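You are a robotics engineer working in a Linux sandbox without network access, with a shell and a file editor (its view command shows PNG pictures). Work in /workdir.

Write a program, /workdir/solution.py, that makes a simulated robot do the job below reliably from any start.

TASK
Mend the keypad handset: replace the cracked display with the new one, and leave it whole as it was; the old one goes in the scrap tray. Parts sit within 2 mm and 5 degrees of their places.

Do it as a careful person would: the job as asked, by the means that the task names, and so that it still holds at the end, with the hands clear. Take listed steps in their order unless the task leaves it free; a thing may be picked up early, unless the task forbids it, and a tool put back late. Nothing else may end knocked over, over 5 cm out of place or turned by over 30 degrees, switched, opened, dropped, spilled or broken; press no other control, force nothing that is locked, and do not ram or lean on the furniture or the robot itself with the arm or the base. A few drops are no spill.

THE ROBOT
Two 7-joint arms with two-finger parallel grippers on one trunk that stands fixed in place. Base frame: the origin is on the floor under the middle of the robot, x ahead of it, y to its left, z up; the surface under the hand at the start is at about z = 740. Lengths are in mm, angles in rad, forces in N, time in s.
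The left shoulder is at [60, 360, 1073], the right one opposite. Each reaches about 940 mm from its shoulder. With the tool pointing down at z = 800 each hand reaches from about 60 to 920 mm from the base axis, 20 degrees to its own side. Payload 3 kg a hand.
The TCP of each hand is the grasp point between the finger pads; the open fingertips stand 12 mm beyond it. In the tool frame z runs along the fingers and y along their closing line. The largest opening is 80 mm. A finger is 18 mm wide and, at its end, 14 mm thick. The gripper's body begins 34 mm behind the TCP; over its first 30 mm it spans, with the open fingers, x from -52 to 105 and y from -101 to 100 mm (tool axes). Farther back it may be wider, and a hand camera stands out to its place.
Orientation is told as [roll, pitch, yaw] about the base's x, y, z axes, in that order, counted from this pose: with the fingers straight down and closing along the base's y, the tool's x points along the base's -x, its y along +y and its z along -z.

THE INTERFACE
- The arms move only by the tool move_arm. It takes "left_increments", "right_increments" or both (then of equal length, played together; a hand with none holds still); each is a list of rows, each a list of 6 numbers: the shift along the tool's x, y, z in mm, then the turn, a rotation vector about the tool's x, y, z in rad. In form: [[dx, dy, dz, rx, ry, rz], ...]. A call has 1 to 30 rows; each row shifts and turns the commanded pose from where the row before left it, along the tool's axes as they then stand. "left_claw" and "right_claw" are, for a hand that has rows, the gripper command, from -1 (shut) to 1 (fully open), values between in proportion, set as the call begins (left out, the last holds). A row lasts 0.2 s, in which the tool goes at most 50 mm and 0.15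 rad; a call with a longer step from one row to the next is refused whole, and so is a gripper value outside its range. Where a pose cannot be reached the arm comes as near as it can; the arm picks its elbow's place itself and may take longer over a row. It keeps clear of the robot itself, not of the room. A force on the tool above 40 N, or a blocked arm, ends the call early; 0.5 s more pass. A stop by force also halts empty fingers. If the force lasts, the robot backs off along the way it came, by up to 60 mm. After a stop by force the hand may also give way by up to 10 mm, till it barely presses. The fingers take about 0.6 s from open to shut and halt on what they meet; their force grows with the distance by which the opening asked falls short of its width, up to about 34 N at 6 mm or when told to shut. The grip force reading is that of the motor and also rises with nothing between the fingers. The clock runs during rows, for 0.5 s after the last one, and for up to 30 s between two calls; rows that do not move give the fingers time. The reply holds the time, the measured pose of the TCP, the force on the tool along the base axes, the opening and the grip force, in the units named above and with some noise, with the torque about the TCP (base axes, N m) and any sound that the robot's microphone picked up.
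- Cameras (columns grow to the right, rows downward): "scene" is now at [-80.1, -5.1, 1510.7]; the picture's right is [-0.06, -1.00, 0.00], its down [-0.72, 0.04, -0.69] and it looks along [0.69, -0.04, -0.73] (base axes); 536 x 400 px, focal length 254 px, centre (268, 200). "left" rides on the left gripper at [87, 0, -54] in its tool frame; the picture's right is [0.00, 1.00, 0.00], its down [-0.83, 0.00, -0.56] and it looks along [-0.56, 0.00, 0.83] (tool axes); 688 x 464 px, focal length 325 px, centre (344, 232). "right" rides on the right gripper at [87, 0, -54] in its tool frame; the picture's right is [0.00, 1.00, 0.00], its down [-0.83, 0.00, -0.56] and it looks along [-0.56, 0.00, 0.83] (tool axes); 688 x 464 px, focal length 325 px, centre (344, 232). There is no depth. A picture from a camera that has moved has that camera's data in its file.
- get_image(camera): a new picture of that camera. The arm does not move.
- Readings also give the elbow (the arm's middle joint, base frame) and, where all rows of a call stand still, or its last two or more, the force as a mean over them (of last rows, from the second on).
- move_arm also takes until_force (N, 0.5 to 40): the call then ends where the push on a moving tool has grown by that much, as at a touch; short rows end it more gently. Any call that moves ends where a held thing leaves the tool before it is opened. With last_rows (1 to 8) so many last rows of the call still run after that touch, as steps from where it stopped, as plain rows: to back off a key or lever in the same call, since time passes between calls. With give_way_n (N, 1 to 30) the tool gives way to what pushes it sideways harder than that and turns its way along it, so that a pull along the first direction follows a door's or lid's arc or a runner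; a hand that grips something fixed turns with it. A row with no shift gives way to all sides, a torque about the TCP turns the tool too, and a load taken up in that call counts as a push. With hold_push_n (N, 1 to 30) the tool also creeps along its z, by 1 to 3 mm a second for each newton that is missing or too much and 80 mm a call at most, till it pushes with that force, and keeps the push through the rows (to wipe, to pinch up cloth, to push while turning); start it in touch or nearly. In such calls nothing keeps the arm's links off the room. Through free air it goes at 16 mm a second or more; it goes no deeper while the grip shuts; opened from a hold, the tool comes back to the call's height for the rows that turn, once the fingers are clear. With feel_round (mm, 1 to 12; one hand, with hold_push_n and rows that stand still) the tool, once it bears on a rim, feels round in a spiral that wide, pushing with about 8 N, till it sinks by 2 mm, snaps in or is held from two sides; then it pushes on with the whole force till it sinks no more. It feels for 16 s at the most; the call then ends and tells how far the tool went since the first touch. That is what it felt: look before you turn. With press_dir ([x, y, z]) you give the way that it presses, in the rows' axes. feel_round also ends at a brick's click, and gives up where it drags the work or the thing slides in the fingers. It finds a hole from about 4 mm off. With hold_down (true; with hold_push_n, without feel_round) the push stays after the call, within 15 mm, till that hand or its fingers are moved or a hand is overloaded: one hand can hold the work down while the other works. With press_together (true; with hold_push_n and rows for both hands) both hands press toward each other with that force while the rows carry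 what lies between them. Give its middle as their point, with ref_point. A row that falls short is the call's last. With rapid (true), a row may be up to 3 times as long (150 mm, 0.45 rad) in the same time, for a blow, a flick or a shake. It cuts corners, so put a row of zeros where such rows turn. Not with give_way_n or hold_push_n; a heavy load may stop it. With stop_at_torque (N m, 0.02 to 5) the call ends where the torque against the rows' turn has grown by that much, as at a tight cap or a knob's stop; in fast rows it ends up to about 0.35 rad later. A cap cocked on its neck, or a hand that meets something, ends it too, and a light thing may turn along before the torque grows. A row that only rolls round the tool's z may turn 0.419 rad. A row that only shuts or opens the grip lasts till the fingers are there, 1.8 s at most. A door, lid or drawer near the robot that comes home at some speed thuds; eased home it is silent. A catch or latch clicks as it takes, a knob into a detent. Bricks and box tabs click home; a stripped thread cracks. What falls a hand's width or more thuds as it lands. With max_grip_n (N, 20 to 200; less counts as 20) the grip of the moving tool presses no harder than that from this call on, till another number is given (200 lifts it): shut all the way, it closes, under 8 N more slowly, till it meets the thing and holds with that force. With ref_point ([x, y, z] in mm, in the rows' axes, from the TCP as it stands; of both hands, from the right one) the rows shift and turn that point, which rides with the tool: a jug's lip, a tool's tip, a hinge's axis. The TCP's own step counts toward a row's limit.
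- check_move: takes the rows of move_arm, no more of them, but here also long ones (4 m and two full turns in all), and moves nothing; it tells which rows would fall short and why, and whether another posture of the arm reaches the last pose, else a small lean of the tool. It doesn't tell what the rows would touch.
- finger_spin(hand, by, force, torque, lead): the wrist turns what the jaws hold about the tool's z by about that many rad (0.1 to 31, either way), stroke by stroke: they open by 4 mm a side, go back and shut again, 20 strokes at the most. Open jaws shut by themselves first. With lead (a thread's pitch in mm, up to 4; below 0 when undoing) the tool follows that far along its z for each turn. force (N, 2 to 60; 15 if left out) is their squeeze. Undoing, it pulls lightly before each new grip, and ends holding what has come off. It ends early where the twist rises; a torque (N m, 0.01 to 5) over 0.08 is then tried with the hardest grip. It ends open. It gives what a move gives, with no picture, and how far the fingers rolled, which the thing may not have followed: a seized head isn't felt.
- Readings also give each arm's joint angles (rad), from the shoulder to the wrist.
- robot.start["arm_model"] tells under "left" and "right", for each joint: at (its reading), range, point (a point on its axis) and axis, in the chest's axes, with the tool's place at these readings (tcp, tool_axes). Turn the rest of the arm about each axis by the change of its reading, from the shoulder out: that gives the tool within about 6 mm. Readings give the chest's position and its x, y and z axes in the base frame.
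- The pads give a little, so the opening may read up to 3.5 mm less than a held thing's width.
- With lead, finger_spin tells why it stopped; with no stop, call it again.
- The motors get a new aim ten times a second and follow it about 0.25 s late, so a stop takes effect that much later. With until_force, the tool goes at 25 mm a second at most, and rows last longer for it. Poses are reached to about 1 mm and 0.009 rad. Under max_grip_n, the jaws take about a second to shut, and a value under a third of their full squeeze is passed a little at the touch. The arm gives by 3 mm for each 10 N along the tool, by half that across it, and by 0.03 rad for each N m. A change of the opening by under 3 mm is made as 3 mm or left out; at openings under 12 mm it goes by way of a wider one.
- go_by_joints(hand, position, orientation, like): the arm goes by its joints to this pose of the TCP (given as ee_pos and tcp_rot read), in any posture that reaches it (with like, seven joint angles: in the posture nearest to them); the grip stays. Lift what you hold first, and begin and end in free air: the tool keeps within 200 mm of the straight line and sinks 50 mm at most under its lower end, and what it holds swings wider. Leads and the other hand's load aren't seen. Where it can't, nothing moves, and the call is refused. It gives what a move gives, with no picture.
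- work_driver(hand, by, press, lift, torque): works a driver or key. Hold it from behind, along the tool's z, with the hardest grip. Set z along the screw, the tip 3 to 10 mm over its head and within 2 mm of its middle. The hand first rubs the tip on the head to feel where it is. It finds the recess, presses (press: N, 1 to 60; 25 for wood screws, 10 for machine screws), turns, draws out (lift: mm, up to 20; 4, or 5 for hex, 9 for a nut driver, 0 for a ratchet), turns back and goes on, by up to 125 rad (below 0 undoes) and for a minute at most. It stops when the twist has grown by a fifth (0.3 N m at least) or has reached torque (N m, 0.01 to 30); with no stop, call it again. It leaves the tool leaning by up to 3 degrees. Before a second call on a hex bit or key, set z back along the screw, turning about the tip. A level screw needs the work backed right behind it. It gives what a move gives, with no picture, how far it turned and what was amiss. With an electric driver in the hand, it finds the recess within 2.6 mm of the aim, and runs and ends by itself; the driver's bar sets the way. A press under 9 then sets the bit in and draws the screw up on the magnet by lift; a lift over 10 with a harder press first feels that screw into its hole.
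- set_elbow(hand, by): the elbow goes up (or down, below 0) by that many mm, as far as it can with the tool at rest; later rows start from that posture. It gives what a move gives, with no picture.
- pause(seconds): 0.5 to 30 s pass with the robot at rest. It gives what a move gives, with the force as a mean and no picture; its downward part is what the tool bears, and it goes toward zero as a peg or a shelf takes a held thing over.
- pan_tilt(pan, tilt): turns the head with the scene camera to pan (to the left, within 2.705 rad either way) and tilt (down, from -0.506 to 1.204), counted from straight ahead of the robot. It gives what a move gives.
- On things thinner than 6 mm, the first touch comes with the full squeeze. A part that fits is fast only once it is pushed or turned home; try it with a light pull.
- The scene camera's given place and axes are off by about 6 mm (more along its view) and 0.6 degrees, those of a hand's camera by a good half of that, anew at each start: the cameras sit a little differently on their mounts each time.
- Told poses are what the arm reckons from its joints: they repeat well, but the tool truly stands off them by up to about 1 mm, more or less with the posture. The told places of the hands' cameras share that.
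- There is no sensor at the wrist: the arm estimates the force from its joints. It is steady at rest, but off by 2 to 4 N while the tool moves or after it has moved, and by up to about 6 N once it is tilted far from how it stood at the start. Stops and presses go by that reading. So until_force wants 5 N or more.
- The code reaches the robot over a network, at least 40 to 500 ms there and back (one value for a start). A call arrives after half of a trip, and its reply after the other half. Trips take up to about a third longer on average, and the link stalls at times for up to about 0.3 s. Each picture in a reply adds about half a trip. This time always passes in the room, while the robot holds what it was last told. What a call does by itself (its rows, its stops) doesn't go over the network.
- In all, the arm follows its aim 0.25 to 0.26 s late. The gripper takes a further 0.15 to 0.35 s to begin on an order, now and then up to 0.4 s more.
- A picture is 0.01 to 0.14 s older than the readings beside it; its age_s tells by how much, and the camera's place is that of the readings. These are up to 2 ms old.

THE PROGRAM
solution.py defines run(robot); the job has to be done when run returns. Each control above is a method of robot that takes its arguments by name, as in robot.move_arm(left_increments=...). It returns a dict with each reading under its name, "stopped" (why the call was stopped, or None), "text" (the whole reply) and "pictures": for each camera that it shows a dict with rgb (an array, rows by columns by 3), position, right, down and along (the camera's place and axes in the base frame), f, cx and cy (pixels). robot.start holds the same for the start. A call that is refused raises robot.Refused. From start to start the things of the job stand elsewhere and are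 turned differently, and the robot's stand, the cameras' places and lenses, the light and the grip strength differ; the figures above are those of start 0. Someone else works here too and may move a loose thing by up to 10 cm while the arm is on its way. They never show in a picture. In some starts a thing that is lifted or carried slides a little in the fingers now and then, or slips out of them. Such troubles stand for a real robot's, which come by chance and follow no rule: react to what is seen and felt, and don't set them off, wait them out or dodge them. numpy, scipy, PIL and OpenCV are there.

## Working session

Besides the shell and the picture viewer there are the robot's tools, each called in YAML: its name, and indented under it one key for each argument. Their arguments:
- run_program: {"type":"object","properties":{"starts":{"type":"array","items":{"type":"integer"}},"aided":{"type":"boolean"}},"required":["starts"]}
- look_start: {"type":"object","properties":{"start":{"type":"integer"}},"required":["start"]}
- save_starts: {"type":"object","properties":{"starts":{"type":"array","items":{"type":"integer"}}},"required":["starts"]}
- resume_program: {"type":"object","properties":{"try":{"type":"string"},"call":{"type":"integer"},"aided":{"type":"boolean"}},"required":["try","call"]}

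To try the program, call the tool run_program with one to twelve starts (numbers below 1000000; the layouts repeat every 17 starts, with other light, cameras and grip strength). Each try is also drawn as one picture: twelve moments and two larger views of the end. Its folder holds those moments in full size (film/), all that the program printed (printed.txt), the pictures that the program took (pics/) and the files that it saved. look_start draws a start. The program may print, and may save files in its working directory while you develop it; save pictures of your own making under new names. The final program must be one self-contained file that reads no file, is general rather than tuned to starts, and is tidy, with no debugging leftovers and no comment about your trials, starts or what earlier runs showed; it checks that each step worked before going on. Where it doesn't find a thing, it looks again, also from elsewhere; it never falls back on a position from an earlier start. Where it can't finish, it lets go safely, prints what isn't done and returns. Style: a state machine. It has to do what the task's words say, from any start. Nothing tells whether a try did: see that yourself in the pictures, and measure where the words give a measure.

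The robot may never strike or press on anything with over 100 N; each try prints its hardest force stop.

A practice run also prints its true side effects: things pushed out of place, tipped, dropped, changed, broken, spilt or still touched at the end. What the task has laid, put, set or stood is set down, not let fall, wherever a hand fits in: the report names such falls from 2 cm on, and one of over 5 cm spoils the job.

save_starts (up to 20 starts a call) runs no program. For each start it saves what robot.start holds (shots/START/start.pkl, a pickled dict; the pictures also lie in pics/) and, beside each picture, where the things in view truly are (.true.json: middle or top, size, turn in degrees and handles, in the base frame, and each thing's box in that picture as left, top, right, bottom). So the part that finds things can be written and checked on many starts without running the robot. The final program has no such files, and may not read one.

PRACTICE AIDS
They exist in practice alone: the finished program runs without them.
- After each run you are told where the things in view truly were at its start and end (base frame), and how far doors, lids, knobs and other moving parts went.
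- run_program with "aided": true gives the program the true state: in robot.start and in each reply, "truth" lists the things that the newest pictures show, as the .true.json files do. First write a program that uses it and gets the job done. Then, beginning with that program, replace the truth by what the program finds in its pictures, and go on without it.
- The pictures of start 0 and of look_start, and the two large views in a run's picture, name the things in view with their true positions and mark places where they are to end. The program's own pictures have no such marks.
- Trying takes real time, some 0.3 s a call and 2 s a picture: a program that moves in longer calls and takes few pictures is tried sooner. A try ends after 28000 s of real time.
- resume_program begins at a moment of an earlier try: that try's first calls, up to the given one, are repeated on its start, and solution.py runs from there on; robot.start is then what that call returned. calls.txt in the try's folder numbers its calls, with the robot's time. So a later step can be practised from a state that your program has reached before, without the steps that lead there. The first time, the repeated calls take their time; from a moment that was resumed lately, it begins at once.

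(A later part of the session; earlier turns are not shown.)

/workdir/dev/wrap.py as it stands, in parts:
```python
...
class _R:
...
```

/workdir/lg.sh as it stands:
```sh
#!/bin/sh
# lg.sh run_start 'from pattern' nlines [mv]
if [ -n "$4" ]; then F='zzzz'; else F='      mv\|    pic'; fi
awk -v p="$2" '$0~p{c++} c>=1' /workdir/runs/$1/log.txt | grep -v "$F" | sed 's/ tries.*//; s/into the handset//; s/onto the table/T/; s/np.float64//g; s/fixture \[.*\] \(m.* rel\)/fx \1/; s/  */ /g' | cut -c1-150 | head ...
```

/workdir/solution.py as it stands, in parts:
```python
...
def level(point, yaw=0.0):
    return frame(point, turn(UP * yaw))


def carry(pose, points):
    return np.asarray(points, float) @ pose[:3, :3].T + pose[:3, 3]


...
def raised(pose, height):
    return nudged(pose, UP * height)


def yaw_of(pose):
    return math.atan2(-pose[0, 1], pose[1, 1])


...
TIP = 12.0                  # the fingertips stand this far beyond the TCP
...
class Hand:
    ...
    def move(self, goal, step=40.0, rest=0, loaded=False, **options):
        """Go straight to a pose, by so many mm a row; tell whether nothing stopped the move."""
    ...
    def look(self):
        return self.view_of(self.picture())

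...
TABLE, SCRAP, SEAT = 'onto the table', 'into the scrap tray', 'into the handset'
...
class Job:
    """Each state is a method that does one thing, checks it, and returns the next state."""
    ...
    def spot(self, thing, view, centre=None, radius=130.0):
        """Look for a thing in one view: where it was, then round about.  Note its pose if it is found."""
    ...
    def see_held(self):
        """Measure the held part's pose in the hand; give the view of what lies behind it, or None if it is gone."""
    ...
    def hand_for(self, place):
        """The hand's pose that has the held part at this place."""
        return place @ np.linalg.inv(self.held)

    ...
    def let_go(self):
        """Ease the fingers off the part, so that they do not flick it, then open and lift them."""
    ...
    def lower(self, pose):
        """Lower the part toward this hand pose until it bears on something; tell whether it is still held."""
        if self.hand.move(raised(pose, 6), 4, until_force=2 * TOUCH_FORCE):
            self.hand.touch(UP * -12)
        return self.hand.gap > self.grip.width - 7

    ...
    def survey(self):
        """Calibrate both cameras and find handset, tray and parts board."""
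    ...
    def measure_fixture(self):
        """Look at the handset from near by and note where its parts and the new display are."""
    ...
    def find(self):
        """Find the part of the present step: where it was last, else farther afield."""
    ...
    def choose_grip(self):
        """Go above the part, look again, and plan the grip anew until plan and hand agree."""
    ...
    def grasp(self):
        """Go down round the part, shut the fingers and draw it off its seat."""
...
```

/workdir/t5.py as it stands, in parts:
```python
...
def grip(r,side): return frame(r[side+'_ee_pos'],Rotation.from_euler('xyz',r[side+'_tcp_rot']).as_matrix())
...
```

run_program:
  starts: [101,102,103,104,105,106,107,108,109,110,111,112]

```text
start 101: the program ran to its end; ended at 392 s after 254 calls; force stops 0; side effects: none; picture: runs/016_start101/film.png
truly, at the start (base frame, mm): new display middle [802.0, -144.0, 756.0], turned -72.0 degrees; keypad middle [738.0, 65.0, 776.0], turned -90.0 degrees; phone body middle [764.0, 65.0, 767.0], turned -90.0 degrees; display frame middle [764.0, 65.0, 772.0], turned -90.0 degrees; front cover middle [764.0, 65.0, 773.0], turned -90.0 degrees; cracked display middle [788.0, 65.0, 771.0], turned -90.0 degrees; scrap tray top [749.0, 335.0, 744.0], turned -90.0 degrees; scrap tray middle [749.0, 335.0, 753.0], turned -90.0 degrees; red parts board middle [802.0, -144.0, 747.0], turned -72.0 degrees
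truly, at the end (base frame, mm): new display middle [788.0, 65.0, 771.0], turned -90.0 degrees; keypad middle [738.0, 65.0, 776.0], turned -90.0 degrees; phone body middle [764.0, 65.0, 767.0], turned -90.0 degrees; display frame middle [764.0, 65.0, 772.0], turned -90.0 degrees; front cover middle [764.0, 65.0, 773.0], turned -90.0 degrees; cracked display middle [750.0, 334.0, 746.0], turned -90.0 degrees; scrap tray top [749.0, 335.0, 744.0], turned -90.0 degrees
The new display is in, the handset is shut, and the cracked display lies in the scrap tray.

start 102: the program ran to its end; ended at 487 s after 340 calls; force stops 0; side effects: none; picture: runs/016_start102/film.png
truly, at the start (base frame, mm): new display middle [522.0, -187.0, 756.0], turned -56.0 degrees; keypad middle [638.0, -85.0, 776.0], turned -90.0 degrees; phone body middle [664.0, -85.0, 767.0], turned -90.0 degrees; display frame middle [664.0, -85.0, 772.0], turned -90.0 degrees; front cover middle [664.0, -85.0, 773.0], turned -90.0 degrees; cracked display middle [688.0, -85.0, 771.0], turned -90.0 degrees; scrap tray top [649.0, 185.0, 744.0], turned -90.0 degrees; scrap tray middle [649.0, 185.0, 753.0], turned -90.0 degrees; red parts board middle [522.0, -187.0, 747.0], turned -56.0 degrees; leaflet middle [912.0, -117.0, 873.0], turned -86.0 degrees
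truly, at the end (base frame, mm): new display middle [688.0, -85.0, 771.0], turned -90.0 degrees; keypad middle [638.0, -85.0, 776.0], turned -90.0 degrees; phone body middle [664.0, -85.0, 767.0], turned -90.0 degrees; display frame middle [664.0, -85.0, 772.0], turned -90.0 degrees; front cover middle [664.0, -85.0, 773.0], turned -90.0 degrees; cracked display middle [652.0, 186.0, 746.0], turned -90.0 degrees; scrap tray top [649.0, 185.0, 744.0], turned -90.0 degrees; red parts board middle [522.0, -187.0, 747.0], turned -56.0 degrees
The cracked display slipped out of the fingers.
The new display is in, the handset is shut, and the cracked display lies in the scrap tray.

start 103: the program ran to its end; ended at 438 s after 258 calls; force stops 0; side effects: none; picture: runs/016_start103/film.png
truly, at the start (base frame, mm): new display middle [583.0, -180.0, 756.0], turned -105.0 degrees; keypad middle [588.0, -35.0, 776.0], turned -90.0 degrees; phone body middle [614.0, -35.0, 767.0], turned -90.0 degrees; display frame middle [614.0, -35.0, 772.0], turned -90.0 degrees; front cover middle [614.0, -35.0, 773.0], turned -90.0 degrees; cracked display middle [638.0, -35.0, 771.0], turned -90.0 degrees; scrap tray top [599.0, 235.0, 744.0], turned -90.0 degrees; scrap tray middle [599.0, 235.0, 753.0], turned -90.0 degrees; red parts board middle [583.0, -180.0, 747.0], turned -105.0 degrees; leaflet middle [855.0, -120.0, 873.0], turned -106.0 degrees
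truly, at the end (base frame, mm): new display middle [638.0, -35.0, 771.0], turned -90.0 degrees; keypad middle [588.0, -35.0, 776.0], turned -90.0 degrees; phone body middle [614.0, -35.0, 767.0], turned -90.0 degrees; display frame middle [614.0, -35.0, 772.0], turned -90.0 degrees; front cover middle [614.0, -35.0, 773.0], turned -90.0 degrees; cracked display middle [601.0, 235.0, 746.0], turned -90.0 degrees; scrap tray top [599.0, 235.0, 744.0], turned -90.0 degrees; scrap tray middle [599.0, 235.0, 753.0], turned -90.0 degrees; red parts board middle [583.0, -180.0, 747.0], turned -105.0 degrees
The keypad slipped out of the fingers.
The new display is in, the handset is shut, and the cracked display lies in the scrap tray.

start 104: the program ran to its end; ended at 365 s after 253 calls; force stops 0; side effects: none; picture: runs/016_start104/film.png
truly, at the start (base frame, mm): new display middle [728.0, -208.0, 756.0], turned -110.0 degrees; keypad middle [688.0, -35.0, 776.0], turned -90.0 degrees; phone body middle [714.0, -35.0, 767.0], turned -90.0 degrees; display frame middle [714.0, -35.0, 772.0], turned -90.0 degrees; front cover middle [714.0, -35.0, 773.0], turned -90.0 degrees; cracked display middle [738.0, -35.0, 771.0], turned -90.0 degrees; scrap tray top [699.0, 235.0, 744.0], turned -90.0 degrees; red parts board middle [728.0, -208.0, 747.0], turned -110.0 degrees; scrap tray middle [699.0, 235.0, 753.0], turned -90.0 degrees
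truly, at the end (base frame, mm): new display middle [738.0, -35.0, 771.0], turned -90.0 degrees; keypad middle [688.0, -35.0, 776.0], turned -90.0 degrees; phone body middle [714.0, -35.0, 767.0], turned -90.0 degrees; display frame middle [714.0, -35.0, 772.0], turned -90.0 degrees; front cover middle [714.0, -35.0, 773.0], turned -89.0 degrees; cracked display middle [701.0, 234.0, 746.0], turned -90.0 degrees; scrap tray top [699.0, 235.0, 744.0], turned -90.0 degrees
The new display is in, the handset is shut, and the cracked display lies in the scrap tray.

start 105: the program ran to its end; ended at 359 s after 240 calls; force stops 0; side effects: none; picture: runs/016_start105/film.png
truly, at the start (base frame, mm): new display middle [534.0, -171.0, 756.0], turned -72.0 degrees; keypad middle [638.0, 15.0, 776.0], turned -90.0 degrees; phone body middle [664.0, 15.0, 767.0], turned -90.0 degrees; display frame middle [664.0, 15.0, 772.0], turned -90.0 degrees; front cover middle [664.0, 15.0, 773.0], turned -90.0 degrees; cracked display middle [688.0, 15.0, 771.0], turned -90.0 degrees; scrap tray top [649.0, 285.0, 744.0], turned -90.0 degrees; red parts board middle [534.0, -171.0, 747.0], turned -72.0 degrees; scrap tray middle [649.0, 285.0, 753.0], turned -90.0 degrees
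truly, at the end (base frame, mm): new display middle [688.0, 15.0, 771.0], turned -90.0 degrees; keypad middle [638.0, 15.0, 776.0], turned -90.0 degrees; phone body middle [664.0, 15.0, 767.0], turned -90.0 degrees; display frame middle [664.0, 15.0, 772.0], turned -90.0 degrees; front cover middle [664.0, 15.0, 773.0], turned -90.0 degrees; cracked display middle [651.0, 285.0, 746.0], turned -90.0 degrees; scrap tray top [650.0, 283.0, 744.0], turned -90.0 degrees; red parts board middle [534.0, -171.0, 747.0], turned -72.0 degrees
The new display is in, the handset is shut, and the cracked display lies in the scrap tray.

start 106: the program ran to its end; ended at 404 s after 260 calls; force stops 0; side effects: none; picture: runs/016_start106/film.png
truly, at the start (base frame, mm): new display middle [617.0, -211.0, 756.0], turned -61.0 degrees; keypad middle [638.0, -85.0, 776.0], turned -90.0 degrees; phone body middle [664.0, -85.0, 767.0], turned -90.0 degrees; display frame middle [664.0, -85.0, 772.0], turned -90.0 degrees; front cover middle [664.0, -85.0, 773.0], turned -90.0 degrees; cracked display middle [688.0, -85.0, 771.0], turned -90.0 degrees; scrap tray top [649.0, 185.0, 744.0], turned -90.0 degrees; red parts board middle [617.0, -211.0, 747.0], turned -61.0 degrees; scrap tray middle [649.0, 185.0, 753.0], turned -90.0 degrees; leaflet middle [956.0, -29.0, 873.0], turned -88.0 degrees
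truly, at the end (base frame, mm): new display middle [688.0, -85.0, 771.0], turned -90.0 degrees; keypad middle [638.0, -85.0, 776.0], turned -90.0 degrees; phone body middle [664.0, -85.0, 767.0], turned -90.0 degrees; display frame middle [664.0, -85.0, 772.0], turned -91.0 degrees; front cover middle [664.0, -85.0, 773.0], turned -91.0 degrees; cracked display middle [649.0, 184.0, 746.0], turned -90.0 degrees; scrap tray top [649.0, 185.0, 744.0], turned -90.0 degrees
The new display is in, the handset is shut, and the cracked display lies in the scrap tray.

start 107: the program ran to its end; ended at 383 s after 253 calls; force stops 0; side effects: none; picture: runs/016_start107/film.png
truly, at the start (base frame, mm): new display middle [641.0, -189.0, 756.0], turned -88.0 degrees; keypad middle [688.0, 15.0, 776.0], turned -90.0 degrees; phone body middle [714.0, 15.0, 767.0], turned -90.0 degrees; display frame middle [714.0, 15.0, 772.0], turned -90.0 degrees; front cover middle [714.0, 15.0, 773.0], turned -90.0 degrees; cracked display middle [738.0, 15.0, 771.0], turned -90.0 degrees; scrap tray top [699.0, 285.0, 744.0], turned -90.0 degrees; red parts board middle [641.0, -189.0, 747.0], turned -88.0 degrees; scrap tray middle [699.0, 285.0, 753.0], turned -90.0 degrees
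truly, at the end (base frame, mm): new display middle [738.0, 15.0, 771.0], turned -90.0 degrees; keypad middle [688.0, 15.0, 776.0], turned -90.0 degrees; phone body middle [714.0, 15.0, 767.0], turned -90.0 degrees; display frame middle [714.0, 15.0, 772.0], turned -90.0 degrees; front cover middle [714.0, 15.0, 773.0], turned -90.0 degrees; cracked display middle [702.0, 285.0, 746.0], turned -90.0 degrees; scrap tray top [699.0, 285.0, 744.0], turned -90.0 degrees
The new display slipped out of the fingers.
The new display is in, the handset is shut, and the cracked display lies in the scrap tray.

start 108: the program ran to its end; ended at 444 s after 249 calls; force stops 0; side effects: none; picture: runs/016_start108/film.png
truly, at the start (base frame, mm): new display middle [676.0, -303.0, 756.0], turned -122.0 degrees; keypad middle [738.0, -85.0, 776.0], turned -90.0 degrees; phone body middle [764.0, -85.0, 767.0], turned -90.0 degrees; display frame middle [764.0, -85.0, 772.0], turned -90.0 degrees; front cover middle [764.0, -85.0, 773.0], turned -90.0 degrees; cracked display middle [788.0, -85.0, 771.0], turned -90.0 degrees; scrap tray top [749.0, 185.0, 744.0], turned -90.0 degrees; scrap tray middle [749.0, 185.0, 753.0], turned -90.0 degrees; red parts board middle [676.0, -303.0, 747.0], turned -122.0 degrees
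truly, at the end (base frame, mm): keypad middle [738.0, -85.0, 776.0], turned -90.0 degrees; phone body middle [764.0, -85.0, 767.0], turned -90.0 degrees; front cover middle [764.0, -85.0, 773.0], turned -90.0 degrees; cracked display middle [751.0, 187.0, 746.0], turned -90.0 degrees; scrap tray top [749.0, 185.0, 744.0], turned -90.0 degrees
The new display is in, the handset is shut, and the cracked display lies in the scrap tray.

start 109: the program ran to its end; ended at 332 s after 220 calls; force stops 0; side effects: none; picture: runs/016_start109/film.png
truly, at the start (base frame, mm): new display middle [574.0, 1.0, 756.0], turned -69.0 degrees; keypad middle [688.0, 65.0, 776.0], turned -90.0 degrees; phone body middle [714.0, 65.0, 767.0], turned -90.0 degrees; display frame middle [714.0, 65.0, 772.0], turned -90.0 degrees; front cover middle [714.0, 65.0, 773.0], turned -90.0 degrees; cracked display middle [738.0, 65.0, 771.0], turned -90.0 degrees; scrap tray top [699.0, 335.0, 744.0], turned -90.0 degrees; scrap tray middle [699.0, 335.0, 753.0], turned -90.0 degrees; red parts board middle [574.0, 1.0, 747.0], turned -69.0 degrees; leaflet middle [948.0, 115.0, 873.0], turned -80.0 degrees
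truly, at the end (base frame, mm): new display middle [738.0, 65.0, 771.0], turned -90.0 degrees; keypad middle [688.0, 64.0, 776.0], turned -89.0 degrees; phone body middle [714.0, 65.0, 767.0], turned -90.0 degrees; display frame middle [714.0, 65.0, 772.0], turned -89.0 degrees; front cover middle [714.0, 65.0, 773.0], turned -89.0 degrees; cracked display middle [700.0, 335.0, 746.0], turned -90.0 degrees; scrap tray top [699.0, 335.0, 744.0], turned -90.0 degrees
The keypad slipped out of the fingers.
The new display is in, the handset is shut, and the cracked display lies in the scrap tray.

start 110: the program ran to its end; ended at 369 s after 231 calls; force stops 0; side effects: none; picture: runs/016_start110/film.png
truly, at the start (base frame, mm): new display middle [554.0, -249.0, 756.0], turned -118.0 degrees; keypad middle [638.0, -135.0, 776.0], turned -90.0 degrees; phone body middle [664.0, -135.0, 767.0], turned -90.0 degrees; display frame middle [664.0, -135.0, 772.0], turned -90.0 degrees; front cover middle [664.0, -135.0, 773.0], turned -90.0 degrees; cracked display middle [688.0, -135.0, 771.0], turned -90.0 degrees; scrap tray top [649.0, 135.0, 744.0], turned -90.0 degrees; scrap tray middle [649.0, 135.0, 753.0], turned -90.0 degrees; red parts board middle [554.0, -249.0, 747.0], turned -118.0 degrees
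truly, at the end (base frame, mm): new display middle [688.0, -135.0, 771.0], turned -90.0 degrees; keypad middle [638.0, -135.0, 776.0], turned -90.0 degrees; phone body middle [664.0, -135.0, 767.0], turned -90.0 degrees; display frame middle [664.0, -135.0, 772.0], turned -90.0 degrees; front cover middle [664.0, -135.0, 773.0], turned -91.0 degrees; cracked display middle [652.0, 135.0, 746.0], turned -90.0 degrees; scrap tray top [649.0, 135.0, 744.0], turned -90.0 degrees; red parts board middle [554.0, -249.0, 747.0], turned -118.0 degrees
The new display is in, the handset is shut, and the cracked display lies in the scrap tray.

start 111: the program ran to its end; ended at 353 s after 245 calls; force stops 0; side effects: none; picture: runs/016_start111/film.png
truly, at the start (base frame, mm): new display middle [671.0, -251.0, 756.0], turned -69.0 degrees; keypad middle [688.0, -35.0, 776.0], turned -90.0 degrees; phone body middle [714.0, -35.0, 767.0], turned -90.0 degrees; display frame middle [714.0, -35.0, 772.0], turned -90.0 degrees; front cover middle [714.0, -35.0, 773.0], turned -90.0 degrees; cracked display middle [738.0, -35.0, 771.0], turned -90.0 degrees; scrap tray top [699.0, 235.0, 744.0], turned -90.0 degrees; red parts board middle [671.0, -251.0, 747.0], turned -69.0 degrees; scrap tray middle [699.0, 235.0, 753.0], turned -90.0 degrees
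truly, at the end (base frame, mm): new display middle [738.0, -35.0, 771.0], turned -90.0 degrees; keypad middle [688.0, -35.0, 776.0], turned -90.0 degrees; phone body middle [714.0, -35.0, 767.0], turned -90.0 degrees; front cover middle [714.0, -35.0, 773.0], turned -90.0 degrees; cracked display middle [701.0, 235.0, 746.0], turned -90.0 degrees; scrap tray top [699.0, 235.0, 744.0], turned -90.0 degrees
The new display is in, the handset is shut, and the cracked display lies in the scrap tray.

start 112: the program ran to its end; ended at 509 s after 294 calls; force stops 0; side effects: none; picture: runs/016_start112/film.png
truly, at the start (base frame, mm): new display middle [673.0, -260.0, 756.0], turned -54.0 degrees; keypad middle [688.0, -35.0, 776.0], turned -90.0 degrees; phone body middle [714.0, -35.0, 767.0], turned -90.0 degrees; display frame middle [714.0, -35.0, 772.0], turned -90.0 degrees; front cover middle [714.0, -35.0, 773.0], turned -90.0 degrees; cracked display middle [738.0, -35.0, 771.0], turned -90.0 degrees; scrap tray top [699.0, 235.0, 744.0], turned -90.0 degrees; red parts board middle [673.0, -260.0, 747.0], turned -54.0 degrees; scrap tray middle [699.0, 235.0, 753.0], turned -90.0 degrees
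truly, at the end (base frame, mm): new display middle [738.0, -35.0, 771.0], turned -90.0 degrees; keypad middle [688.0, -35.0, 776.0], turned -90.0 degrees; phone body middle [714.0, -35.0, 767.0], turned -90.0 degrees; front cover middle [714.0, -35.0, 773.0], turned -90.0 degrees; cracked display middle [702.0, 234.0, 746.0], turned -90.0 degrees; scrap tray top [699.0, 235.0, 744.0], turned -90.0 degrees
The new display is in, the handset is shut, and the cracked display lies in the scrap tray.
```

```bash
cd /workdir; python st.py 016; cat > el.py <<'E'
import sys,glob,re
for d in sorted(glob.glob(f'/workdir/runs/{sys.argv[1]}_start*')):
    L=open(d+'/log.txt').read()
    r=[int(x) for x in re.findall(r'mv r .* el (-?\d+)',L)]; l=[int(x) for x in re.findall(r'mv l .* el (-?\d+)',L)]
    fy=re.findall(r'fixture \[\S+ (\S+)',L)
    F=[max(abs(float(v)) for v in m.split(',')) for m in re.findall(r' F \[([^\]]*)\]',L)]
    print(d[-12:],'fy',fy[0],'right el',min(r),max(r),'left',min(l),max(l),'maxF',max(F))
E
python el.py 016
```

```text
016_start101 t 392.4  | cov:cGT | key:fcGT | frm:fcGT | old:fcGS | new:fcGTcGlv | frm:fcGlvP | key:fcGlv | cov:fcGlvP DONE
016_start102 t 487.4  | cov:cGT | key:fcGT | frm:fcGT | old:fcGS!LOSTfcGTcGS | new:fcGlvrlvrlvrTcGlv | frm:fcGlvP | key:fcGlv | cov:fcGlvP DONE
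016_start103 t 437.7  | cov:cGT | key:fcGT!LOSTfcGT | frm:fcGT | old:fcGS | new:fcGlvr | frm:fcGlvP | key:fcGfcGlv | cov:fcGlvP DONE
016_start104 t 365.4  | cov:cGT | key:fcGT | frm:fcGT | old:fcGS | new:fcGlvrlvrlvr | frm:fcGlvP | key:fcGlv | cov:fcGlvrP DONE
016_start105 t 358.9  | cov:cGT | key:fcGT | frm:fcGT | old:fcGTcGS | new:fcGlv | frm:fcGlvP | key:fcGlv | cov:fcGlvP DONE
016_start106 t 403.9  | cov:cGT | key:fcGT | frm:fcGT | old:fcGS | new:fcGlvrlvrlvr | frm:fcGlvP | key:fcGlv | cov:fcGlvP DONE
016_start107 t 383.4  | cov:cGT | key:fcGT | frm:fcGT | old:fcGS | new:fcG!LOSTfcGlvr | frm:fcGlvP | key:fcGlv | cov:fcGlvP DONE
016_start108 t 444.3  | cov:cGT | key:fcGT | frm:fcGT | old:fcGTcGS | new:fcGlv | frm:fcGlvP | key:fcGlv | cov:fcGlvP DONE
016_start109 t 331.8  | cov:cGT | key:fcGT!LOSTf | frm:fcGT | old:fcGS | new:fcGlv | frm:fcGlvP | key:fcGlv | cov:fcGlvP DONE
016_start110 t 368.8  | cov:cGT | key:fcGT | frm:fcGT | old:fcGS | new:fcGlvr | frm:fcGlvP | key:fcGlv | cov:fcGlvP DONE
016_start111 t 353.0  | cov:cGT | key:fcGT | frm:fcGT | old:fcGS | new:fcGlvrlvrlvr | frm:fcGlvP | key:fcGlv | cov:fcGlvP DONE
016_start112 t 508.9  | cov:cGT | key:fcGT | frm:fcGT | old:fcGS | new:fcGlvrlvrlvrTcGlv | frm:fcGlvP | key:fcGlv | cov:fcGlvP DONE
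016_start101 fy 64.54 right el -408 -228 left 188 362 maxF 17.8
016_start102 fy -84.52 right el -437 -164 left 136 396 maxF 19.9
016_start103 fy -34.88 right el -461 -137 left 156 367 maxF 18.8
016_start104 fy -35.33 right el -409 -166 left 199 386 maxF 18.0
016_start105 fy 14.44 right el -373 -373 left 148 381 maxF 19.6
016_start106 fy -85.58 right el -431 -168 left 143 406 maxF 18.5
016_start107 fy 14.27 right el -393 -164 left 177 366 maxF 16.7
016_start108 fy -85.23 right el -406 -163 left 276 370 maxF 19.6
016_start109 fy 64.85 right el -390 -390 left 161 384 maxF 17.2
016_start110 fy -136.01 right el -370 -162 left 398 398 maxF 16.6
016_start111 fy -35.91 right el -412 -164 left 195 392 maxF 19.8
016_start112 fy -35.73 right el -405 -156 left 197 392 maxF 19.6
```

```bash
cd /workdir; for s in 104 112; do ./lg.sh 016_start$s "STATE choose_grip new display" 44; echo; done
```

```text
STATE choose_grip new display 
 grip ('right', '[728.29 -208.23 765.18 | -0.9 0.6 -19.9]', 38, 50, (0.4), 609)
 spot new display True [727.49 -208.59 753.66 | 0.0 0.1 -19.9] m1.00 s1.00 n1 
 grip ('right', '[727.51 -208.60 766.66 | 0.0 0.1 -19.9]', 38, 50, (0.3), 605)
STATE grasp new display 
STATE route new display 
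 held True [0.22 0.02 -12.01 | 2.5 0.1 0.1] m0.88 s0.89 n1
STATE carry_in new display 
STATE line_up new display 
 held True [0.16 0.03 -11.98 | 2.5 0.1 0.1] m0.84 s0.89 n1
 fx m0.91 s0.49 n1 rel [-0.13 -0.05 7.65 | 0.1 -0.4 -0.4] err 0.28 7.65 7.85
 held True [0.14 0.03 -11.98 | 2.5 0.1 0.1] m0.84 s0.89 n1
 fx m0.91 s0.48 n1 rel [-0.17 -0.22 3.22 | 0.0 -0.4 -0.0] err 0.23 3.22 3.41
STATE lower_in new display 
 held True [0.03 0.02 -11.93 | 2.5 0.2 0.1] m0.84 s0.88 n1
 fx m0.88 s0.49 n1 rel [-0.25 -0.12 1.68 | 0.0 -0.3 -0.0] err 0.26 1.68 1.82
 held True [-0.03 0.02 -11.89 | 2.5 0.3 0.1] m0.85 s0.88 n1
 fx m0.92 s0.48 n1 rel [-0.18 -0.67 1.59 | 0.3 -0.2 0.1] err 0.72 1.59 1.77
STATE line_up new display 
 held True [0.10 0.03 -11.96 | 2.5 0.1 0.1] m0.86 s0.89 n1
 fx m0.89 s0.48 n1 rel [-0.40 -0.23 4.00 | -0.1 -0.3 0.2] err 0.46 4.00 4.17
STATE lower_in new display 
 held True [0.10 0.02 -11.96 | 2.4 0.2 0.1] m0.82 s0.88 n1
 fx m0.92 s0.48 n1 rel [0.36 -0.65 1.72 | -0.3 -0.3 0.1] err 0.68 1.72 1.92
 held True [0.06 0.02 -11.96 | 2.5 0.2 0.1] m0.81 s0.88 n1
 fx m0.90 s0.47 n1 rel [0.16 -0.87 1.59 | 0.2 -0.2 -0.2] err 0.94 1.59 1.74
STATE line_up new display 
 held True [0.12 0.02 -11.96 | 2.4 0.1 0.1] m0.85 s0.88 n1
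 fx m0.92 s0.48 n1 rel [-0.00 -0.62 3.77 | 0.1 -0.3 -0.2] err 0.69 3.77 3.92
 held True [0.09 0.03 -11.94 | 2.4 0.2 0.1] m0.87 s0.88 n1
 fx m0.87 s0.50 n1 rel [-0.04 0.42 2.56 | 0.2 0.3 -0.1] err 0.47 2.56 2.74
STATE lower_in new display 
 held True [0.07 0.03 -11.95 | 2.5 0.2 0.1] m0.85 s0.88 n1
 fx m0.88 s0.49 n1 rel [0.01 0.37 1.51 | 0.2 0.3 -0.1] err 0.43 1.51 1.70
 held True [0.08 0.03 -11.94 | 2.4 0.1 0.1] m0.87 s0.88 n1
 fx m0.91 s0.48 n1 rel [-0.88 -0.19 1.54 | -0.0 0.2 -0.0] err 0.89 1.54 1.65
STATE check new display 
 fixture [713.75 -35.32 739.75 | 0.1 0.1 0.1] m0.91 s0.88 n1 
 spot new display True [737.99 -34.98 768.39 | 0.0 -0.1 0.1] m0.92 s1.00 n1 rel [0.19 0.34 -0.33 | -0.0 -0.2 0.0] err 0.35 -0.33 -0.26
STATE judge new display 
STATE next_step new display 
STATE find display frame 
 spot display frame True [533.32 84.63 739.15 | 0.3 0.6 0.0] m0.98 s1.00 n1 
STATE judge display frame 

STATE choose_grip new display 
 grip ('right', '[674.26 -260.58 766.04 | -0.2 -0.5 36.0]', 38, 50, (0.6), 542)
 spot new display True [673.80 -260.82 753.52 | 0.0 -0.3 35.9] m1.00 s1.00 n1 
 grip ('right', '[673.74 -260.86 766.52 | 0.0 -0.3 35.9]', 38, 50, (0.6), 542)
STATE grasp new display 
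STATE route new display 
 held True [-0.48 -0.19 -11.34 | -4.8 0.2 -0.1] m0.91 s0.89 n1
STATE carry_in new display 
STATE line_up new display 
 held True [-0.52 -0.19 -11.34 | -4.7 0.2 -0.1] m0.95 s0.89 n1
 fx m0.94 s0.58 n1 rel [1.89 0.22 10.63 | 0.1 -0.1 -0.1] err 1.93 10.63 10.68
 held True [-0.54 -0.19 -11.33 | -4.7 0.2 -0.1] m0.93 s0.89 n1
 fx m0.93 s0.55 n1 rel [0.64 0.10 3.27 | 0.0 0.1 -0.1] err 0.69 3.27 3.30
 held True [-0.55 -0.19 -11.32 | -4.8 0.2 -0.1] m0.92 s0.89 n1
 fx m0.93 s0.55 n1 rel [-0.36 0.10 3.16 | 0.0 0.2 -0.1] err 0.40 3.16 3.23
STATE lower_in new display 
 held True [-0.56 -0.19 -11.31 | -4.8 0.2 -0.1] m0.93 s0.89 n1
 fx m0.90 s0.55 n1 rel [-0.46 -0.36 3.12 | 0.0 0.2 -0.2] err 0.51 3.12 3.21
 held True [-0.55 -0.19 -11.31 | -4.7 0.2 -0.1] m0.93 s0.89 n1
 fx m0.93 s0.55 n1 rel [-0.40 -0.21 3.13 | -0.0 0.2 -0.1] err 0.45 3.13 3.21
STATE line_up new display 
 held True [-0.56 -0.18 -11.31 | -4.7 0.2 -0.0] m0.94 s0.89 n1
 fx m0.92 s0.55 n1 rel [-0.34 -0.24 5.71 | 0.1 0.2 -0.1] err 0.38 5.71 5.82
 held True [-0.56 -0.19 -11.31 | -4.7 0.2 -0.0] m0.93 s0.89 n1
 fx m0.91 s0.57 n1 rel [0.54 -0.26 3.09 | -0.2 -0.2 -0.2] err 0.61 3.09 3.23
 held True [-0.56 -0.19 -11.31 | -4.7 0.2 -0.1] m0.93 s0.89 n1
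 fx m0.92 s0.57 n1 rel [0.13 -0.29 3.06 | -0.2 -0.2 -0.1] err 0.34 3.06 3.22
STATE lower_in new display 
 held True [-0.57 -0.19 -11.31 | -4.7 0.2 -0.1] m0.92 s0.89 n1
 fx m0.91 s0.56 n1 rel [-0.05 -0.31 3.07 | -0.2 -0.1 -0.2] err 0.39 3.07 3.16
 held True [-0.56 -0.19 -11.31 | -4.7 0.2 -0.0] m0.93 s0.89 n1
 fx m0.88 s0.57 n1 rel [-0.03 -0.56 3.02 | -0.0 -0.1 -0.2] err 0.64 3.02 3.06
STATE line_up new display 
 held True [-0.55 -0.19 -11.32 | -4.7 0.2 -0.0] m0.95 s0.89 n1
 fx m0.92 s0.55 n1 rel [-0.25 -0.39 5.62 | -0.1 -0.1 -0.2] err 0.45 5.62 5.69
 held True [-0.56 -0.19 -11.31 | -4.7 0.2 -0.0] m0.92 s0.89 n1
 fx m0.90 s0.55 n1 rel [-0.25 -0.30 3.21 | 0.2 -0.1 0.2] err 0.38 3.21 3.32
STATE lower_in new display 
 held True [-0.55 -0.19 -11.32 | -4.7 0.2 -0.0] m0.93 s0.89 n1
 fx m0.90 s0.56 n1 rel [-0.20 -0.36 3.15 | 0.2 -0.1 0.2] err 0.43 3.15 3.26
 held True [-0.55 -0.19 -11.32 | -4.7 0.2 -0.0] m0.93 s0.89 n1
 fx m0.89 s0.57 n1 rel [-0.32 -0.57 3.13 | 0.2 -0.1 0.2] err 0.64 3.13 3.24
STATE lay_down new display 
 held True [-0.44 -0.18 -11.40 | -4.6 0.2 -0.0] m0.89 s0.89 n1
```

```bash
cd /workdir; for d in runs/01[456]_start*; do echo -n "$(basename $d) "; awk '/STATE choose_grip new display/{c++} c>=1' $d/log.txt | awk '/STATE route/{r=1} !r&&/    grip/{g=$0} !r&&/spot new/{s=$0} !r&&/claw.: -1.0/{m=$0} r&&/held/{print g,s,m,$0; exit}' | sed 's/np.float64//g; s/  */ /g; s/spot new display True//; s/mv . 5 {.*} t [0-9.]*//; s/held True/H/; s/n1//g; s/grip//' | cut -c1-260; done
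```

```text
014_start1   ('left', '[584.11 -179.72 767.72 | 0.1 -0.2 -14.8]', 38, 50, (0.3), 671)  [584.17 -179.71 754.72 | 0.1 -0.2 -14.8] m1.00 s1.00   [584.2, -179.8, 768.0] [ 0.1 -0.1 -14.6] F [-1.2, 0.2, -0.2] gap 36.8 H [-0.78 0.14 -12.58 | 2.6 -0.1 -0.2] m0.96 s0.86 
014_start10   ('right', '[672.90 -260.23 766.20 | 0.0 -0.3 36.3]', 38, 50, (0.6), 541)  [672.95 -260.19 753.20 | 0.0 -0.3 36.3] m1.00 s1.00   [673.3, -260.5, 766.2] [-0.2 -0.2 36.2] F [0.1, 1.4, -0.5] gap 36.9 H [0.31 -0.31 -10.85 | -5.5 -0.2 0.0] m0.89 s0.86 
014_start11   ('right', '[675.09 -313.38 766.00 | -0.2 -0.1 -16.5]', 38, 50, (1.3), 538)  [680.85 -315.14 753.01 | -0.2 -0.1 -16.5] m1.00 s1.00   [675.4, -313.3, 766.3] [ 0. 0. -16.7] F [-0.4, -0.7, -0.2] gap 36.9 H [5.38 -0.06 -13.00 | -1.1 -0.1 0.1] m0.80 s0.89 
014_start12   ('right', '[783.11 -149.22 766.97 | -0.2 -13.2 -8.7]', 38, 50, (6.8), 637)  [791.74 -150.59 754.32 | -0.2 -0.3 -8.7] m0.99 s1.00   [783.0, -148.8, 767.4] [ -0.2 -13.1 -8.9] F [0.6, -0.7, 1.1] gap 36.8 H [5.27 -0.03 -14.91 | 0.2 12.9 0.2] m0.85 s0.86 
014_start4   ('right', '[617.05 -211.02 766.94 | 0.1 -0.6 29.2]', 38, 50, (0.5), 497)  [617.15 -210.94 753.94 | 0.1 -0.6 29.2] m1.00 s1.00   [616.9, -210.6, 766.9] [ 0.3 -0.4 29.3] F [-0.4, 0.6, -0.3] gap 37.0 H [-0.34 -0.17 -12.42 | 2.3 -0.1 0.2] m0.88 s0.89 
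014_start7   ('left', '[573.36 1.77 767.22 | -0.1 -0.2 21.4]', 38, 50, (0.4), 546)  [573.41 1.78 754.22 | -0.1 -0.2 21.4] m0.99 s1.00   [573.9, 1.9, 767.2] [-0.1 0. 21.6] F [-1.0, -0.7, 1.1] gap 37.0 H [-0.79 0.16 -12.27 | 2.0 -0.2 -0.2] m0.88 s0.89 
014_start8   ('right', '[553.80 -248.95 766.59 | -0.3 -0.1 -28.3]', 38, 50, (0.5), 430)  [553.79 -249.01 753.59 | -0.3 -0.1 -28.3] m1.00 s1.00   [553.8, -248.5, 766.7] [ -0.1 0. -28.3] F [0.8, -0.4, 3.0] gap 36.7 H [-0.33 0.12 -12.70 | 1.4 -0.1 0.1] m0.83 s0.88 
014_start9   ('right', '[670.16 -251.31 767.02 | 0.0 0.1 21.0]', 38, 50, (0.4), 541)  [670.13 -251.32 754.02 | 0.0 0.1 21.0] m1.00 s1.00   [669.7, -251.8, 767.1] [ 0. 0.1 21.1] F [0.0, 0.0, -1.9] gap 36.8 H [0.64 -0.20 -12.69 | -2.7 0.0 -0.1] m0.86 s0.89 
015_start13   ('left', '[612.89 -128.48 766.91 | -0.0 0.1 22.3]', 38, 50, (0.4), 657)  [612.87 -128.49 753.91 | -0.0 0.1 22.3] m1.00 s1.00   [612.7, -128.4, 767.1] [-0.1 0. 22.3] F [-0.1, -1.2, -0.4] gap 36.8 H [-0.26 0.15 -12.06 | 3.6 -0.0 -0.0] m0.83 s0.84 
015_start15   ('right', '[628.05 -232.90 767.05 | -0.1 -0.1 31.5]', 38, 50, (1.5), 503)  [628.08 -232.91 754.05 | -0.1 -0.1 31.5] m1.00 s1.00   [627.8, -232.9, 767.0] [ 0. 0. 31.6] F [1.2, -0.6, -0.6] gap 36.9 H [0.38 -0.22 -11.71 | -4.4 -0.2 0.1] m0.93 s0.89 
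015_start16   ('right', '[801.50 -143.51 766.56 | -0.1 0.3 17.9]', 38, 50, (16.4), 693)  [801.44 -143.56 753.56 | -0.1 0.3 17.9] m1.00 s1.00   [801.1, -143.2, 766.4] [-0.1 0.2 17.8] F [-1.1, -0.7, 1.7] gap 36.8 H [0.17 0.05 -12.10 | 2.3 0.0 0.1] m0.81 s0.89 
015_start19   ('right', '[727.67 -208.29 767.13 | 0.2 0.3 -19.9]', 38, 50, (0.4), 605)  [727.63 -208.23 754.13 | 0.2 0.3 -19.9] m1.00 s1.00   [727.7, -207.8, 767.6] [ 0. 0.4 -20.1] F [-1.0, -0.5, -2.0] gap 36.9 H [0.04 0.05 -13.40 | 1.3 -0.1 0.2] m0.87 s0.89 
015_start20   ('left', '[533.77 -172.39 767.71 | -0.2 -0.1 18.1]', 38, 50, (0.3), 632)  [533.80 -172.44 754.71 | -0.2 -0.1 18.1] m1.00 s1.00   [533.5, -172.9, 768.0] [-0.3 -0.3 18.1] F [0.8, 1.1, 0.9] gap 36.7 H [0.28 0.01 -12.67 | -1.9 0.2 -0.1] m0.91 s0.89 
015_start22   ('right', '[641.31 -189.47 766.69 | 0.1 -0.1 2.2]', 38, 50, (0.3), 527)  [641.33 -189.45 753.69 | 0.1 -0.1 2.2] m1.00 s1.00   [641.4, -189.6, 766.9] [-0.1 -0.3 2.1] F [1.9, -0.6, -0.4] gap 37.0 H [-0.51 -0.16 -12.30 | -2.4 0.2 0.1] m0.89 s0.89 
015_start23   ('right', '[676.58 -303.26 766.86 | 0.2 -0.2 -31.5]', 38, 50, (1.5), 540)  [676.63 -303.24 753.86 | 0.2 -0.2 -31.5] m1.00 s1.00   [676.8, -303.4, 766.9] [ 0.1 -0.2 -31.4] F [-0.1, 0.2, 1.0] gap 36.6 H [-0.68 -0.13 -12.93 | -1.1 0.0 -0.0] m0.87 s0.89 
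015_start31   ('right', '[807.99 -252.80 768.45 | 0.1 0.1 -22.6]', 38, 50, (2.4), 675)  [813.52 -255.07 755.44 | 0.1 0.1 -22.6] m1.00 s1.00   [807.6, -252.6, 768.1] [ 0. 0.1 -22.7] F [-0.6, 0.2, 0.8] gap 36.8 H [6.81 0.01 -13.00 | 0.1 -0.0 0.1] m0.96 s0.89 
016_start101   ('right', '[801.09 -144.34 766.46 | 0.2 0.2 18.1]', 38, 50, (16.2), 692)  [801.03 -144.31 753.46 | 0.2 0.2 18.1] m1.00 s1.00   [801.3, -144.4, 766.4] [ 0.4 0.2 18. ] F [0.7, 0.1, 0.6] gap 36.8 el -278 H [-0.01 -0.14 -13.16 | -1.5 0.0 0.0] m0.87 s0.89 
016_start102   ('left', '[522.66 -187.22 766.24 | 0.1 -0.2 34.4]', 38, 50, (0.6), 637)  [522.68 -187.18 753.24 | 0.1 -0.2 34.4] m1.00 s1.00   [523.1, -187.5, 766.2] [ 0.1 0. 34.2] F [2.3, 0.8, 0.1] gap 36.8 el 136 H [-0.86 -0.22 -11.03 | -5.1 -0.2 0.1] m0.88 s0.86 
016_start103   ('left', '[582.95 -179.93 766.48 | -0.1 -0.2 -14.8]', 38, 50, (0.3), 670)  [582.99 -179.97 753.48 | -0.1 -0.2 -14.8] m1.00 s1.00   [583.2, -180.0, 766.3] [ -0.4 0. -14.9] F [-0.6, -1.8, -0.9] gap 36.7 el 156 H [-0.82 0.08 -11.94 | 3.0 -0.2 0.1] m0.92 s0.85 
016_start104   ('right', '[727.51 -208.60 766.66 | 0.0 0.1 -19.9]', 38, 50, (0.3), 605)  [727.49 -208.59 753.66 | 0.0 0.1 -19.9] m1.00 s1.00   [727.7, -208.2, 766.5] [ 0.2 -0.1 -19.9] F [1.5, 0.1, 1.0] gap 37.0 el -274 H [0.22 0.02 -12.01 | 2.5 0.1 0.1] m0.88 s0.89 
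016_start105   ('left', '[534.28 -172.04 766.54 | 0.2 0.0 18.5]', 38, 50, (0.3), 633)  [534.25 -171.99 753.54 | 0.2 0.0 18.5] m1.00 s1.00   [534.2, -172.3, 766.6] [ 0.2 0.1 18.4] F [0.1, 0.4, 1.7] gap 36.7 el 149 H [0.01 -0.16 -11.51 | -4.3 -0.0 0.1] m0.90 s0.87 
016_start106   ('right', '[615.43 -211.56 765.89 | -0.1 0.2 28.9]', 38, 50, (0.5), 498)  [615.41 -211.60 752.89 | -0.1 0.2 28.9] m1.00 s1.00   [615.2, -211.7, 765.7] [-0.4 0.2 28.7] F [0.9, 0.0, 1.1] gap 36.9 el -287 H [0.57 -0.14 -12.11 | -1.9 -0.1 0.1] m0.92 s0.88 
016_start107   ('right', '[641.51 -188.84 766.87 | 0.2 0.1 2.2]', 38, 50, (0.2), 528)  [641.49 -188.81 753.87 | 0.2 0.1 2.2] m1.00 s1.00   [641.0, -188.7, 766.9] [ 0. -0.1 2.2] F [-1.4, 0.1, 0.5] gap 36.8 el -300 H [0.12 -0.00 -12.13 | 1.6 0.1 -0.0] m0.79 s0.89 
016_start108   ('right', '[670.74 -299.99 766.96 | 0.1 0.3 -31.8]', 38, 50, (1.6), 536)  [675.78 -303.10 753.93 | 0.1 0.3 -31.8] m1.00 s1.00   [670.6, -299.7, 767.0] [ 0. 0.1 -31.9] F [1.9, 0.7, 0.7] gap 37.0 el -296 H [6.55 -0.01 -13.13 | -0.0 0.2 0.1] m0.98 s0.89 
016_start109   ('left', '[574.27 1.10 767.51 | -0.2 0.3 21.1]', 38, 50, (0.4), 548)  [574.22 1.03 754.51 | -0.2 0.3 21.1] m1.00 s1.00   [574.4, 1.0, 767.2] [-0.2 0.2 20.9] F [-2.5, -0.9, -0.1] gap 36.7 el 219 H [-0.45 -0.17 -12.09 | -3.3 0.0 0.3] m0.88 s0.88 
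016_start110   ('right', '[554.19 -249.63 766.53 | 0.0 -0.3 -28.0]', 38, 50, (0.5), 429)  [554.26 -249.65 753.53 | 0.0 -0.3 -28.0] m1.00 s1.00   [553.7, -249.6, 767.0] [ -0.2 -0.3 -28. ] F [-0.2, -1.1, -0.6] gap 36.9 el -309 H [-0.19 -0.15 -12.35 | -2.1 -0.0 0.2] m0.78 s0.
016_start111   ('right', '[671.18 -252.03 767.07 | -0.1 0.2 21.1]', 38, 50, (0.4), 542)  [671.16 -252.07 754.07 | -0.1 0.2 21.1] m1.00 s1.00   [671.2, -252.0, 767.0] [ 0.1 0.3 21.2] F [-0.3, 1.4, 0.9] gap 36.7 el -306 H [-0.03 -0.21 -11.99 | -2.9 -0.2 0.2] m0.86 s0.87 
016_start112   ('right', '[673.74 -260.86 766.52 | 0.0 -0.3 35.9]', 38, 50, (0.6), 542)  [673.80 -260.82 753.52 | 0.0 -0.3 35.9] m1.00 s1.00   [673.9, -260.8, 766.0] [-0.1 -0.5 36.1] F [-0.4, 0.9, 1.6] gap 36.9 el -320 H [-0.48 -0.19 -11.34 | -4.8 0.2 -0.1] m0.91 s0.89 
```

```bash
cd /workdir; cat > dev/exp2.py <<'E'

def run(robot):
    global _LOG; _LOG=open('log.txt','w')
    j=Job(_R(robot)); j.survey(); j.measure_fixture(); j.steps=[(j.bench.new,TABLE)]; j.find(); j.choose_grip()
    part=j.part; h=j.hand; home=part.pose.copy()
    V=[(0,1),(-3,1),(-6,1),(6,1),(-9,1),(0,0.2),(-6,0.2)]
    out={v:[] for v in V}
    for k in range(21):
        sh,tips=v=V[k%len(V)]
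        j.grip.pose=level(carry(part.pose,(sh,0,tips+TIP)),yaw_of(part.pose))
        if j.grasp()!=j.route: out[v].append('miss'); break
        if j.see_held() is None: out[v].append('lost'); break
        e=np.degrees(Rotation.from_matrix(j.held[:3,:3]).as_euler('xyz'))
        out[v].append('x%.1f z%.1f r%.1f p%.1f'%(j.held[0,3],j.held[2,3],e[0],e[1]))
        pose=j.hand_for(home)
        h.move(raised(pose,8),4); j.lower(pose); j.let_go(); j.spot(part,h.look())
    for v in V: print(v,' | '.join(out[v]))
E
cat src/p*.py dev/wrap.py dev/exp2.py > solution.py
```

```text
(no output)
```

run_program:
  starts: [112,105,104]
  aided: true

```text
start 112: the program ran to its end; ended at 540 s after 327 calls; force stops 0; side effects: none; picture: runs/017_start112/film.png
truly, at the start (base frame, mm): new display middle [673.0, -260.0, 756.0], turned -54.0 degrees; keypad middle [688.0, -35.0, 776.0], turned -90.0 degrees; phone body middle [714.0, -35.0, 767.0], turned -90.0 degrees; display frame middle [714.0, -35.0, 772.0], turned -90.0 degrees; front cover middle [714.0, -35.0, 773.0], turned -90.0 degrees; cracked display middle [738.0, -35.0, 771.0], turned -90.0 degrees; scrap tray top [699.0, 235.0, 744.0], turned -90.0 degrees; red parts board middle [673.0, -260.0, 747.0], turned -54.0 degrees; scrap tray middle [699.0, 235.0, 753.0], turned -90.0 degrees
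truly, at the end (base frame, mm): new display middle [674.0, -261.0, 756.0], turned -54.0 degrees; keypad middle [688.0, -35.0, 776.0], turned -90.0 degrees; phone body middle [714.0, -35.0, 767.0], turned -90.0 degrees; display frame middle [714.0, -35.0, 772.0], turned -90.0 degrees; front cover middle [714.0, -35.0, 773.0], turned -90.0 degrees; cracked display middle [738.0, -35.0, 771.0], turned -90.0 degrees; scrap tray top [699.0, 235.0, 744.0], turned -90.0 degrees; red parts board middle [674.0, -260.0, 747.0], turned -54.0 degrees; leaflet middle [978.0, 51.0, 873.0], turned -93.0 degrees
(0, 1) x-0.6 z-11.7 r-3.7 p-0.1 | x-0.4 z-11.8 r-3.7 p-0.5 | x-0.5 z-11.5 r-4.8 p-0.4
(-3, 1) x3.2 z-11.6 r-3.9 p-0.5 | x2.5 z-13.0 r-1.2 p-0.4 | x3.3 z-11.5 r-4.7 p-0.2
(-6, 1) x5.9 z-11.6 r-4.6 p-0.3 | x5.7 z-11.4 r-3.5 p-0.4 | x5.3 z-11.6 r-4.0 p-0.2
(6, 1) x-6.1 z-12.6 r-2.5 p-0.2 | x-6.7 z-11.6 r-3.6 p-0.2 | x-6.7 z-11.7 r-4.3 p-0.7
(-9, 1) x8.6 z-11.9 r-2.5 p-0.2 | x8.9 z-11.2 r-3.7 p-0.1 | x8.6 z-11.5 r-4.5 p-0.2
(0, 0.2) x-0.6 z-11.9 r-1.2 p-0.2 | x-0.4 z-10.9 r-3.3 p-0.2 | x-0.2 z-11.6 r-1.4 p-0.4
(-6, 0.2) x5.3 z-10.9 r-3.8 p-0.2 | x5.7 z-11.0 r-3.0 p-0.3 | x5.5 z-11.2 r-3.8 p-0.3

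start 105: the program ran to its end; ended at 457 s after 323 calls; force stops 0; side effects: none; picture: runs/017_start105/film.png
truly, at the start (base frame, mm): new display middle [534.0, -171.0, 756.0], turned -72.0 degrees; keypad middle [638.0, 15.0, 776.0], turned -90.0 degrees; phone body middle [664.0, 15.0, 767.0], turned -90.0 degrees; display frame middle [664.0, 15.0, 772.0], turned -90.0 degrees; front cover middle [664.0, 15.0, 773.0], turned -90.0 degrees; cracked display middle [688.0, 15.0, 771.0], turned -90.0 degrees; scrap tray top [649.0, 285.0, 744.0], turned -90.0 degrees; red parts board middle [534.0, -171.0, 747.0], turned -72.0 degrees; scrap tray middle [649.0, 285.0, 753.0], turned -90.0 degrees
truly, at the end (base frame, mm): new display middle [535.0, -171.0, 756.0], turned -72.0 degrees; keypad middle [638.0, 15.0, 776.0], turned -90.0 degrees; phone body middle [664.0, 15.0, 767.0], turned -90.0 degrees; front cover middle [664.0, 15.0, 773.0], turned -90.0 degrees; red parts board middle [535.0, -172.0, 747.0], turned -72.0 degrees; leaflet middle [883.0, 33.0, 873.0], turned -86.0 degrees
(0, 1) x-0.8 z-11.9 r-4.1 p-0.0 | x-0.4 z-12.4 r-2.5 p0.2 | x-0.6 z-11.5 r-3.8 p0.0
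(-3, 1) x2.4 z-11.9 r-2.7 p0.1 | x2.6 z-12.6 r1.0 p0.1 | x3.0 z-12.0 r-2.9 p0.1
(-6, 1) x5.8 z-11.6 r-3.8 p-0.0 | x6.0 z-11.9 r-3.0 p-0.0 | x5.7 z-11.6 r-4.1 p-0.0
(6, 1) x-6.1 z-11.9 r-1.4 p-0.1 | x-6.8 z-11.8 r-3.0 p0.2 | x-6.3 z-11.6 r-4.4 p-0.2
(-9, 1) x9.2 z-12.2 r-1.3 p-0.0 | x8.3 z-13.2 r-0.1 p-0.1 | x8.6 z-10.9 r-4.0 p-0.3
(0, 0.2) x0.4 z-10.9 r-4.1 p0.1 | x-0.3 z-11.5 r-1.7 p-0.1 | x-0.3 z-12.2 r-0.3 p-0.2
(-6, 0.2) x5.6 z-11.8 r0.0 p0.1 | x5.7 z-11.6 r1.2 p-0.1 | x5.3 z-12.4 r0.2 p0.2

start 104: the program ran to its end; ended at 442 s after 334 calls; force stops 0; side effects: none; picture: runs/017_start104/film.png
truly, at the start (base frame, mm): new display middle [728.0, -208.0, 756.0], turned -110.0 degrees; keypad middle [688.0, -35.0, 776.0], turned -90.0 degrees; phone body middle [714.0, -35.0, 767.0], turned -90.0 degrees; display frame middle [714.0, -35.0, 772.0], turned -90.0 degrees; front cover middle [714.0, -35.0, 773.0], turned -90.0 degrees; cracked display middle [738.0, -35.0, 771.0], turned -90.0 degrees; scrap tray top [699.0, 235.0, 744.0], turned -90.0 degrees; red parts board middle [728.0, -208.0, 747.0], turned -110.0 degrees; scrap tray middle [699.0, 235.0, 753.0], turned -90.0 degrees
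truly, at the end (base frame, mm): new display middle [729.0, -202.0, 756.0], turned -111.0 degrees; keypad middle [688.0, -35.0, 776.0], turned -90.0 degrees; phone body middle [714.0, -35.0, 767.0], turned -90.0 degrees; display frame middle [714.0, -35.0, 772.0], turned -90.0 degrees; front cover middle [714.0, -35.0, 773.0], turned -90.0 degrees; cracked display middle [738.0, -35.0, 771.0], turned -90.0 degrees; scrap tray top [699.0, 235.0, 744.0], turned -90.0 degrees; red parts board middle [729.0, -208.0, 747.0], turned -110.0 degrees; leaflet middle [974.0, 2.0, 873.0], turned -102.0 degrees; scrap tray middle [699.0, 235.0, 753.0], turned -90.0 degrees
(0, 1) x0.8 z-12.7 r0.1 p-0.1 | x0.4 z-11.6 r-2.3 p-0.0 | x0.5 z-12.2 r-1.1 p0.0
(-3, 1) x3.3 z-12.0 r4.0 p-0.0 | x3.2 z-11.6 r-2.3 p-0.2 | x3.4 z-12.4 r-0.9 p0.3
(-6, 1) x6.7 z-12.1 r-2.2 p-0.1 | x6.9 z-12.1 r-1.0 p-0.2 | x6.3 z-12.4 r2.5 p-0.1
(6, 1) x-5.2 z-12.2 r1.4 p-0.1 | x-5.3 z-12.5 r1.8 p-0.0 | x-4.9 z-11.6 r-2.4 p0.2
(-9, 1) x9.6 z-12.1 r2.6 p0.0 | x9.1 z-11.5 r2.7 p-0.1 | x9.6 z-12.5 r1.5 p0.2
(0, 0.2) x0.3 z-12.2 r-0.8 p0.0 | x0.8 z-12.1 r1.3 p0.1 | x0.5 z-12.3 r-0.7 p0.2
(-6, 0.2) x6.4 z-12.0 r1.6 p0.1 | x6.6 z-11.0 r-3.1 p0.3 | x6.1 z-11.4 r3.9 p-0.1
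```

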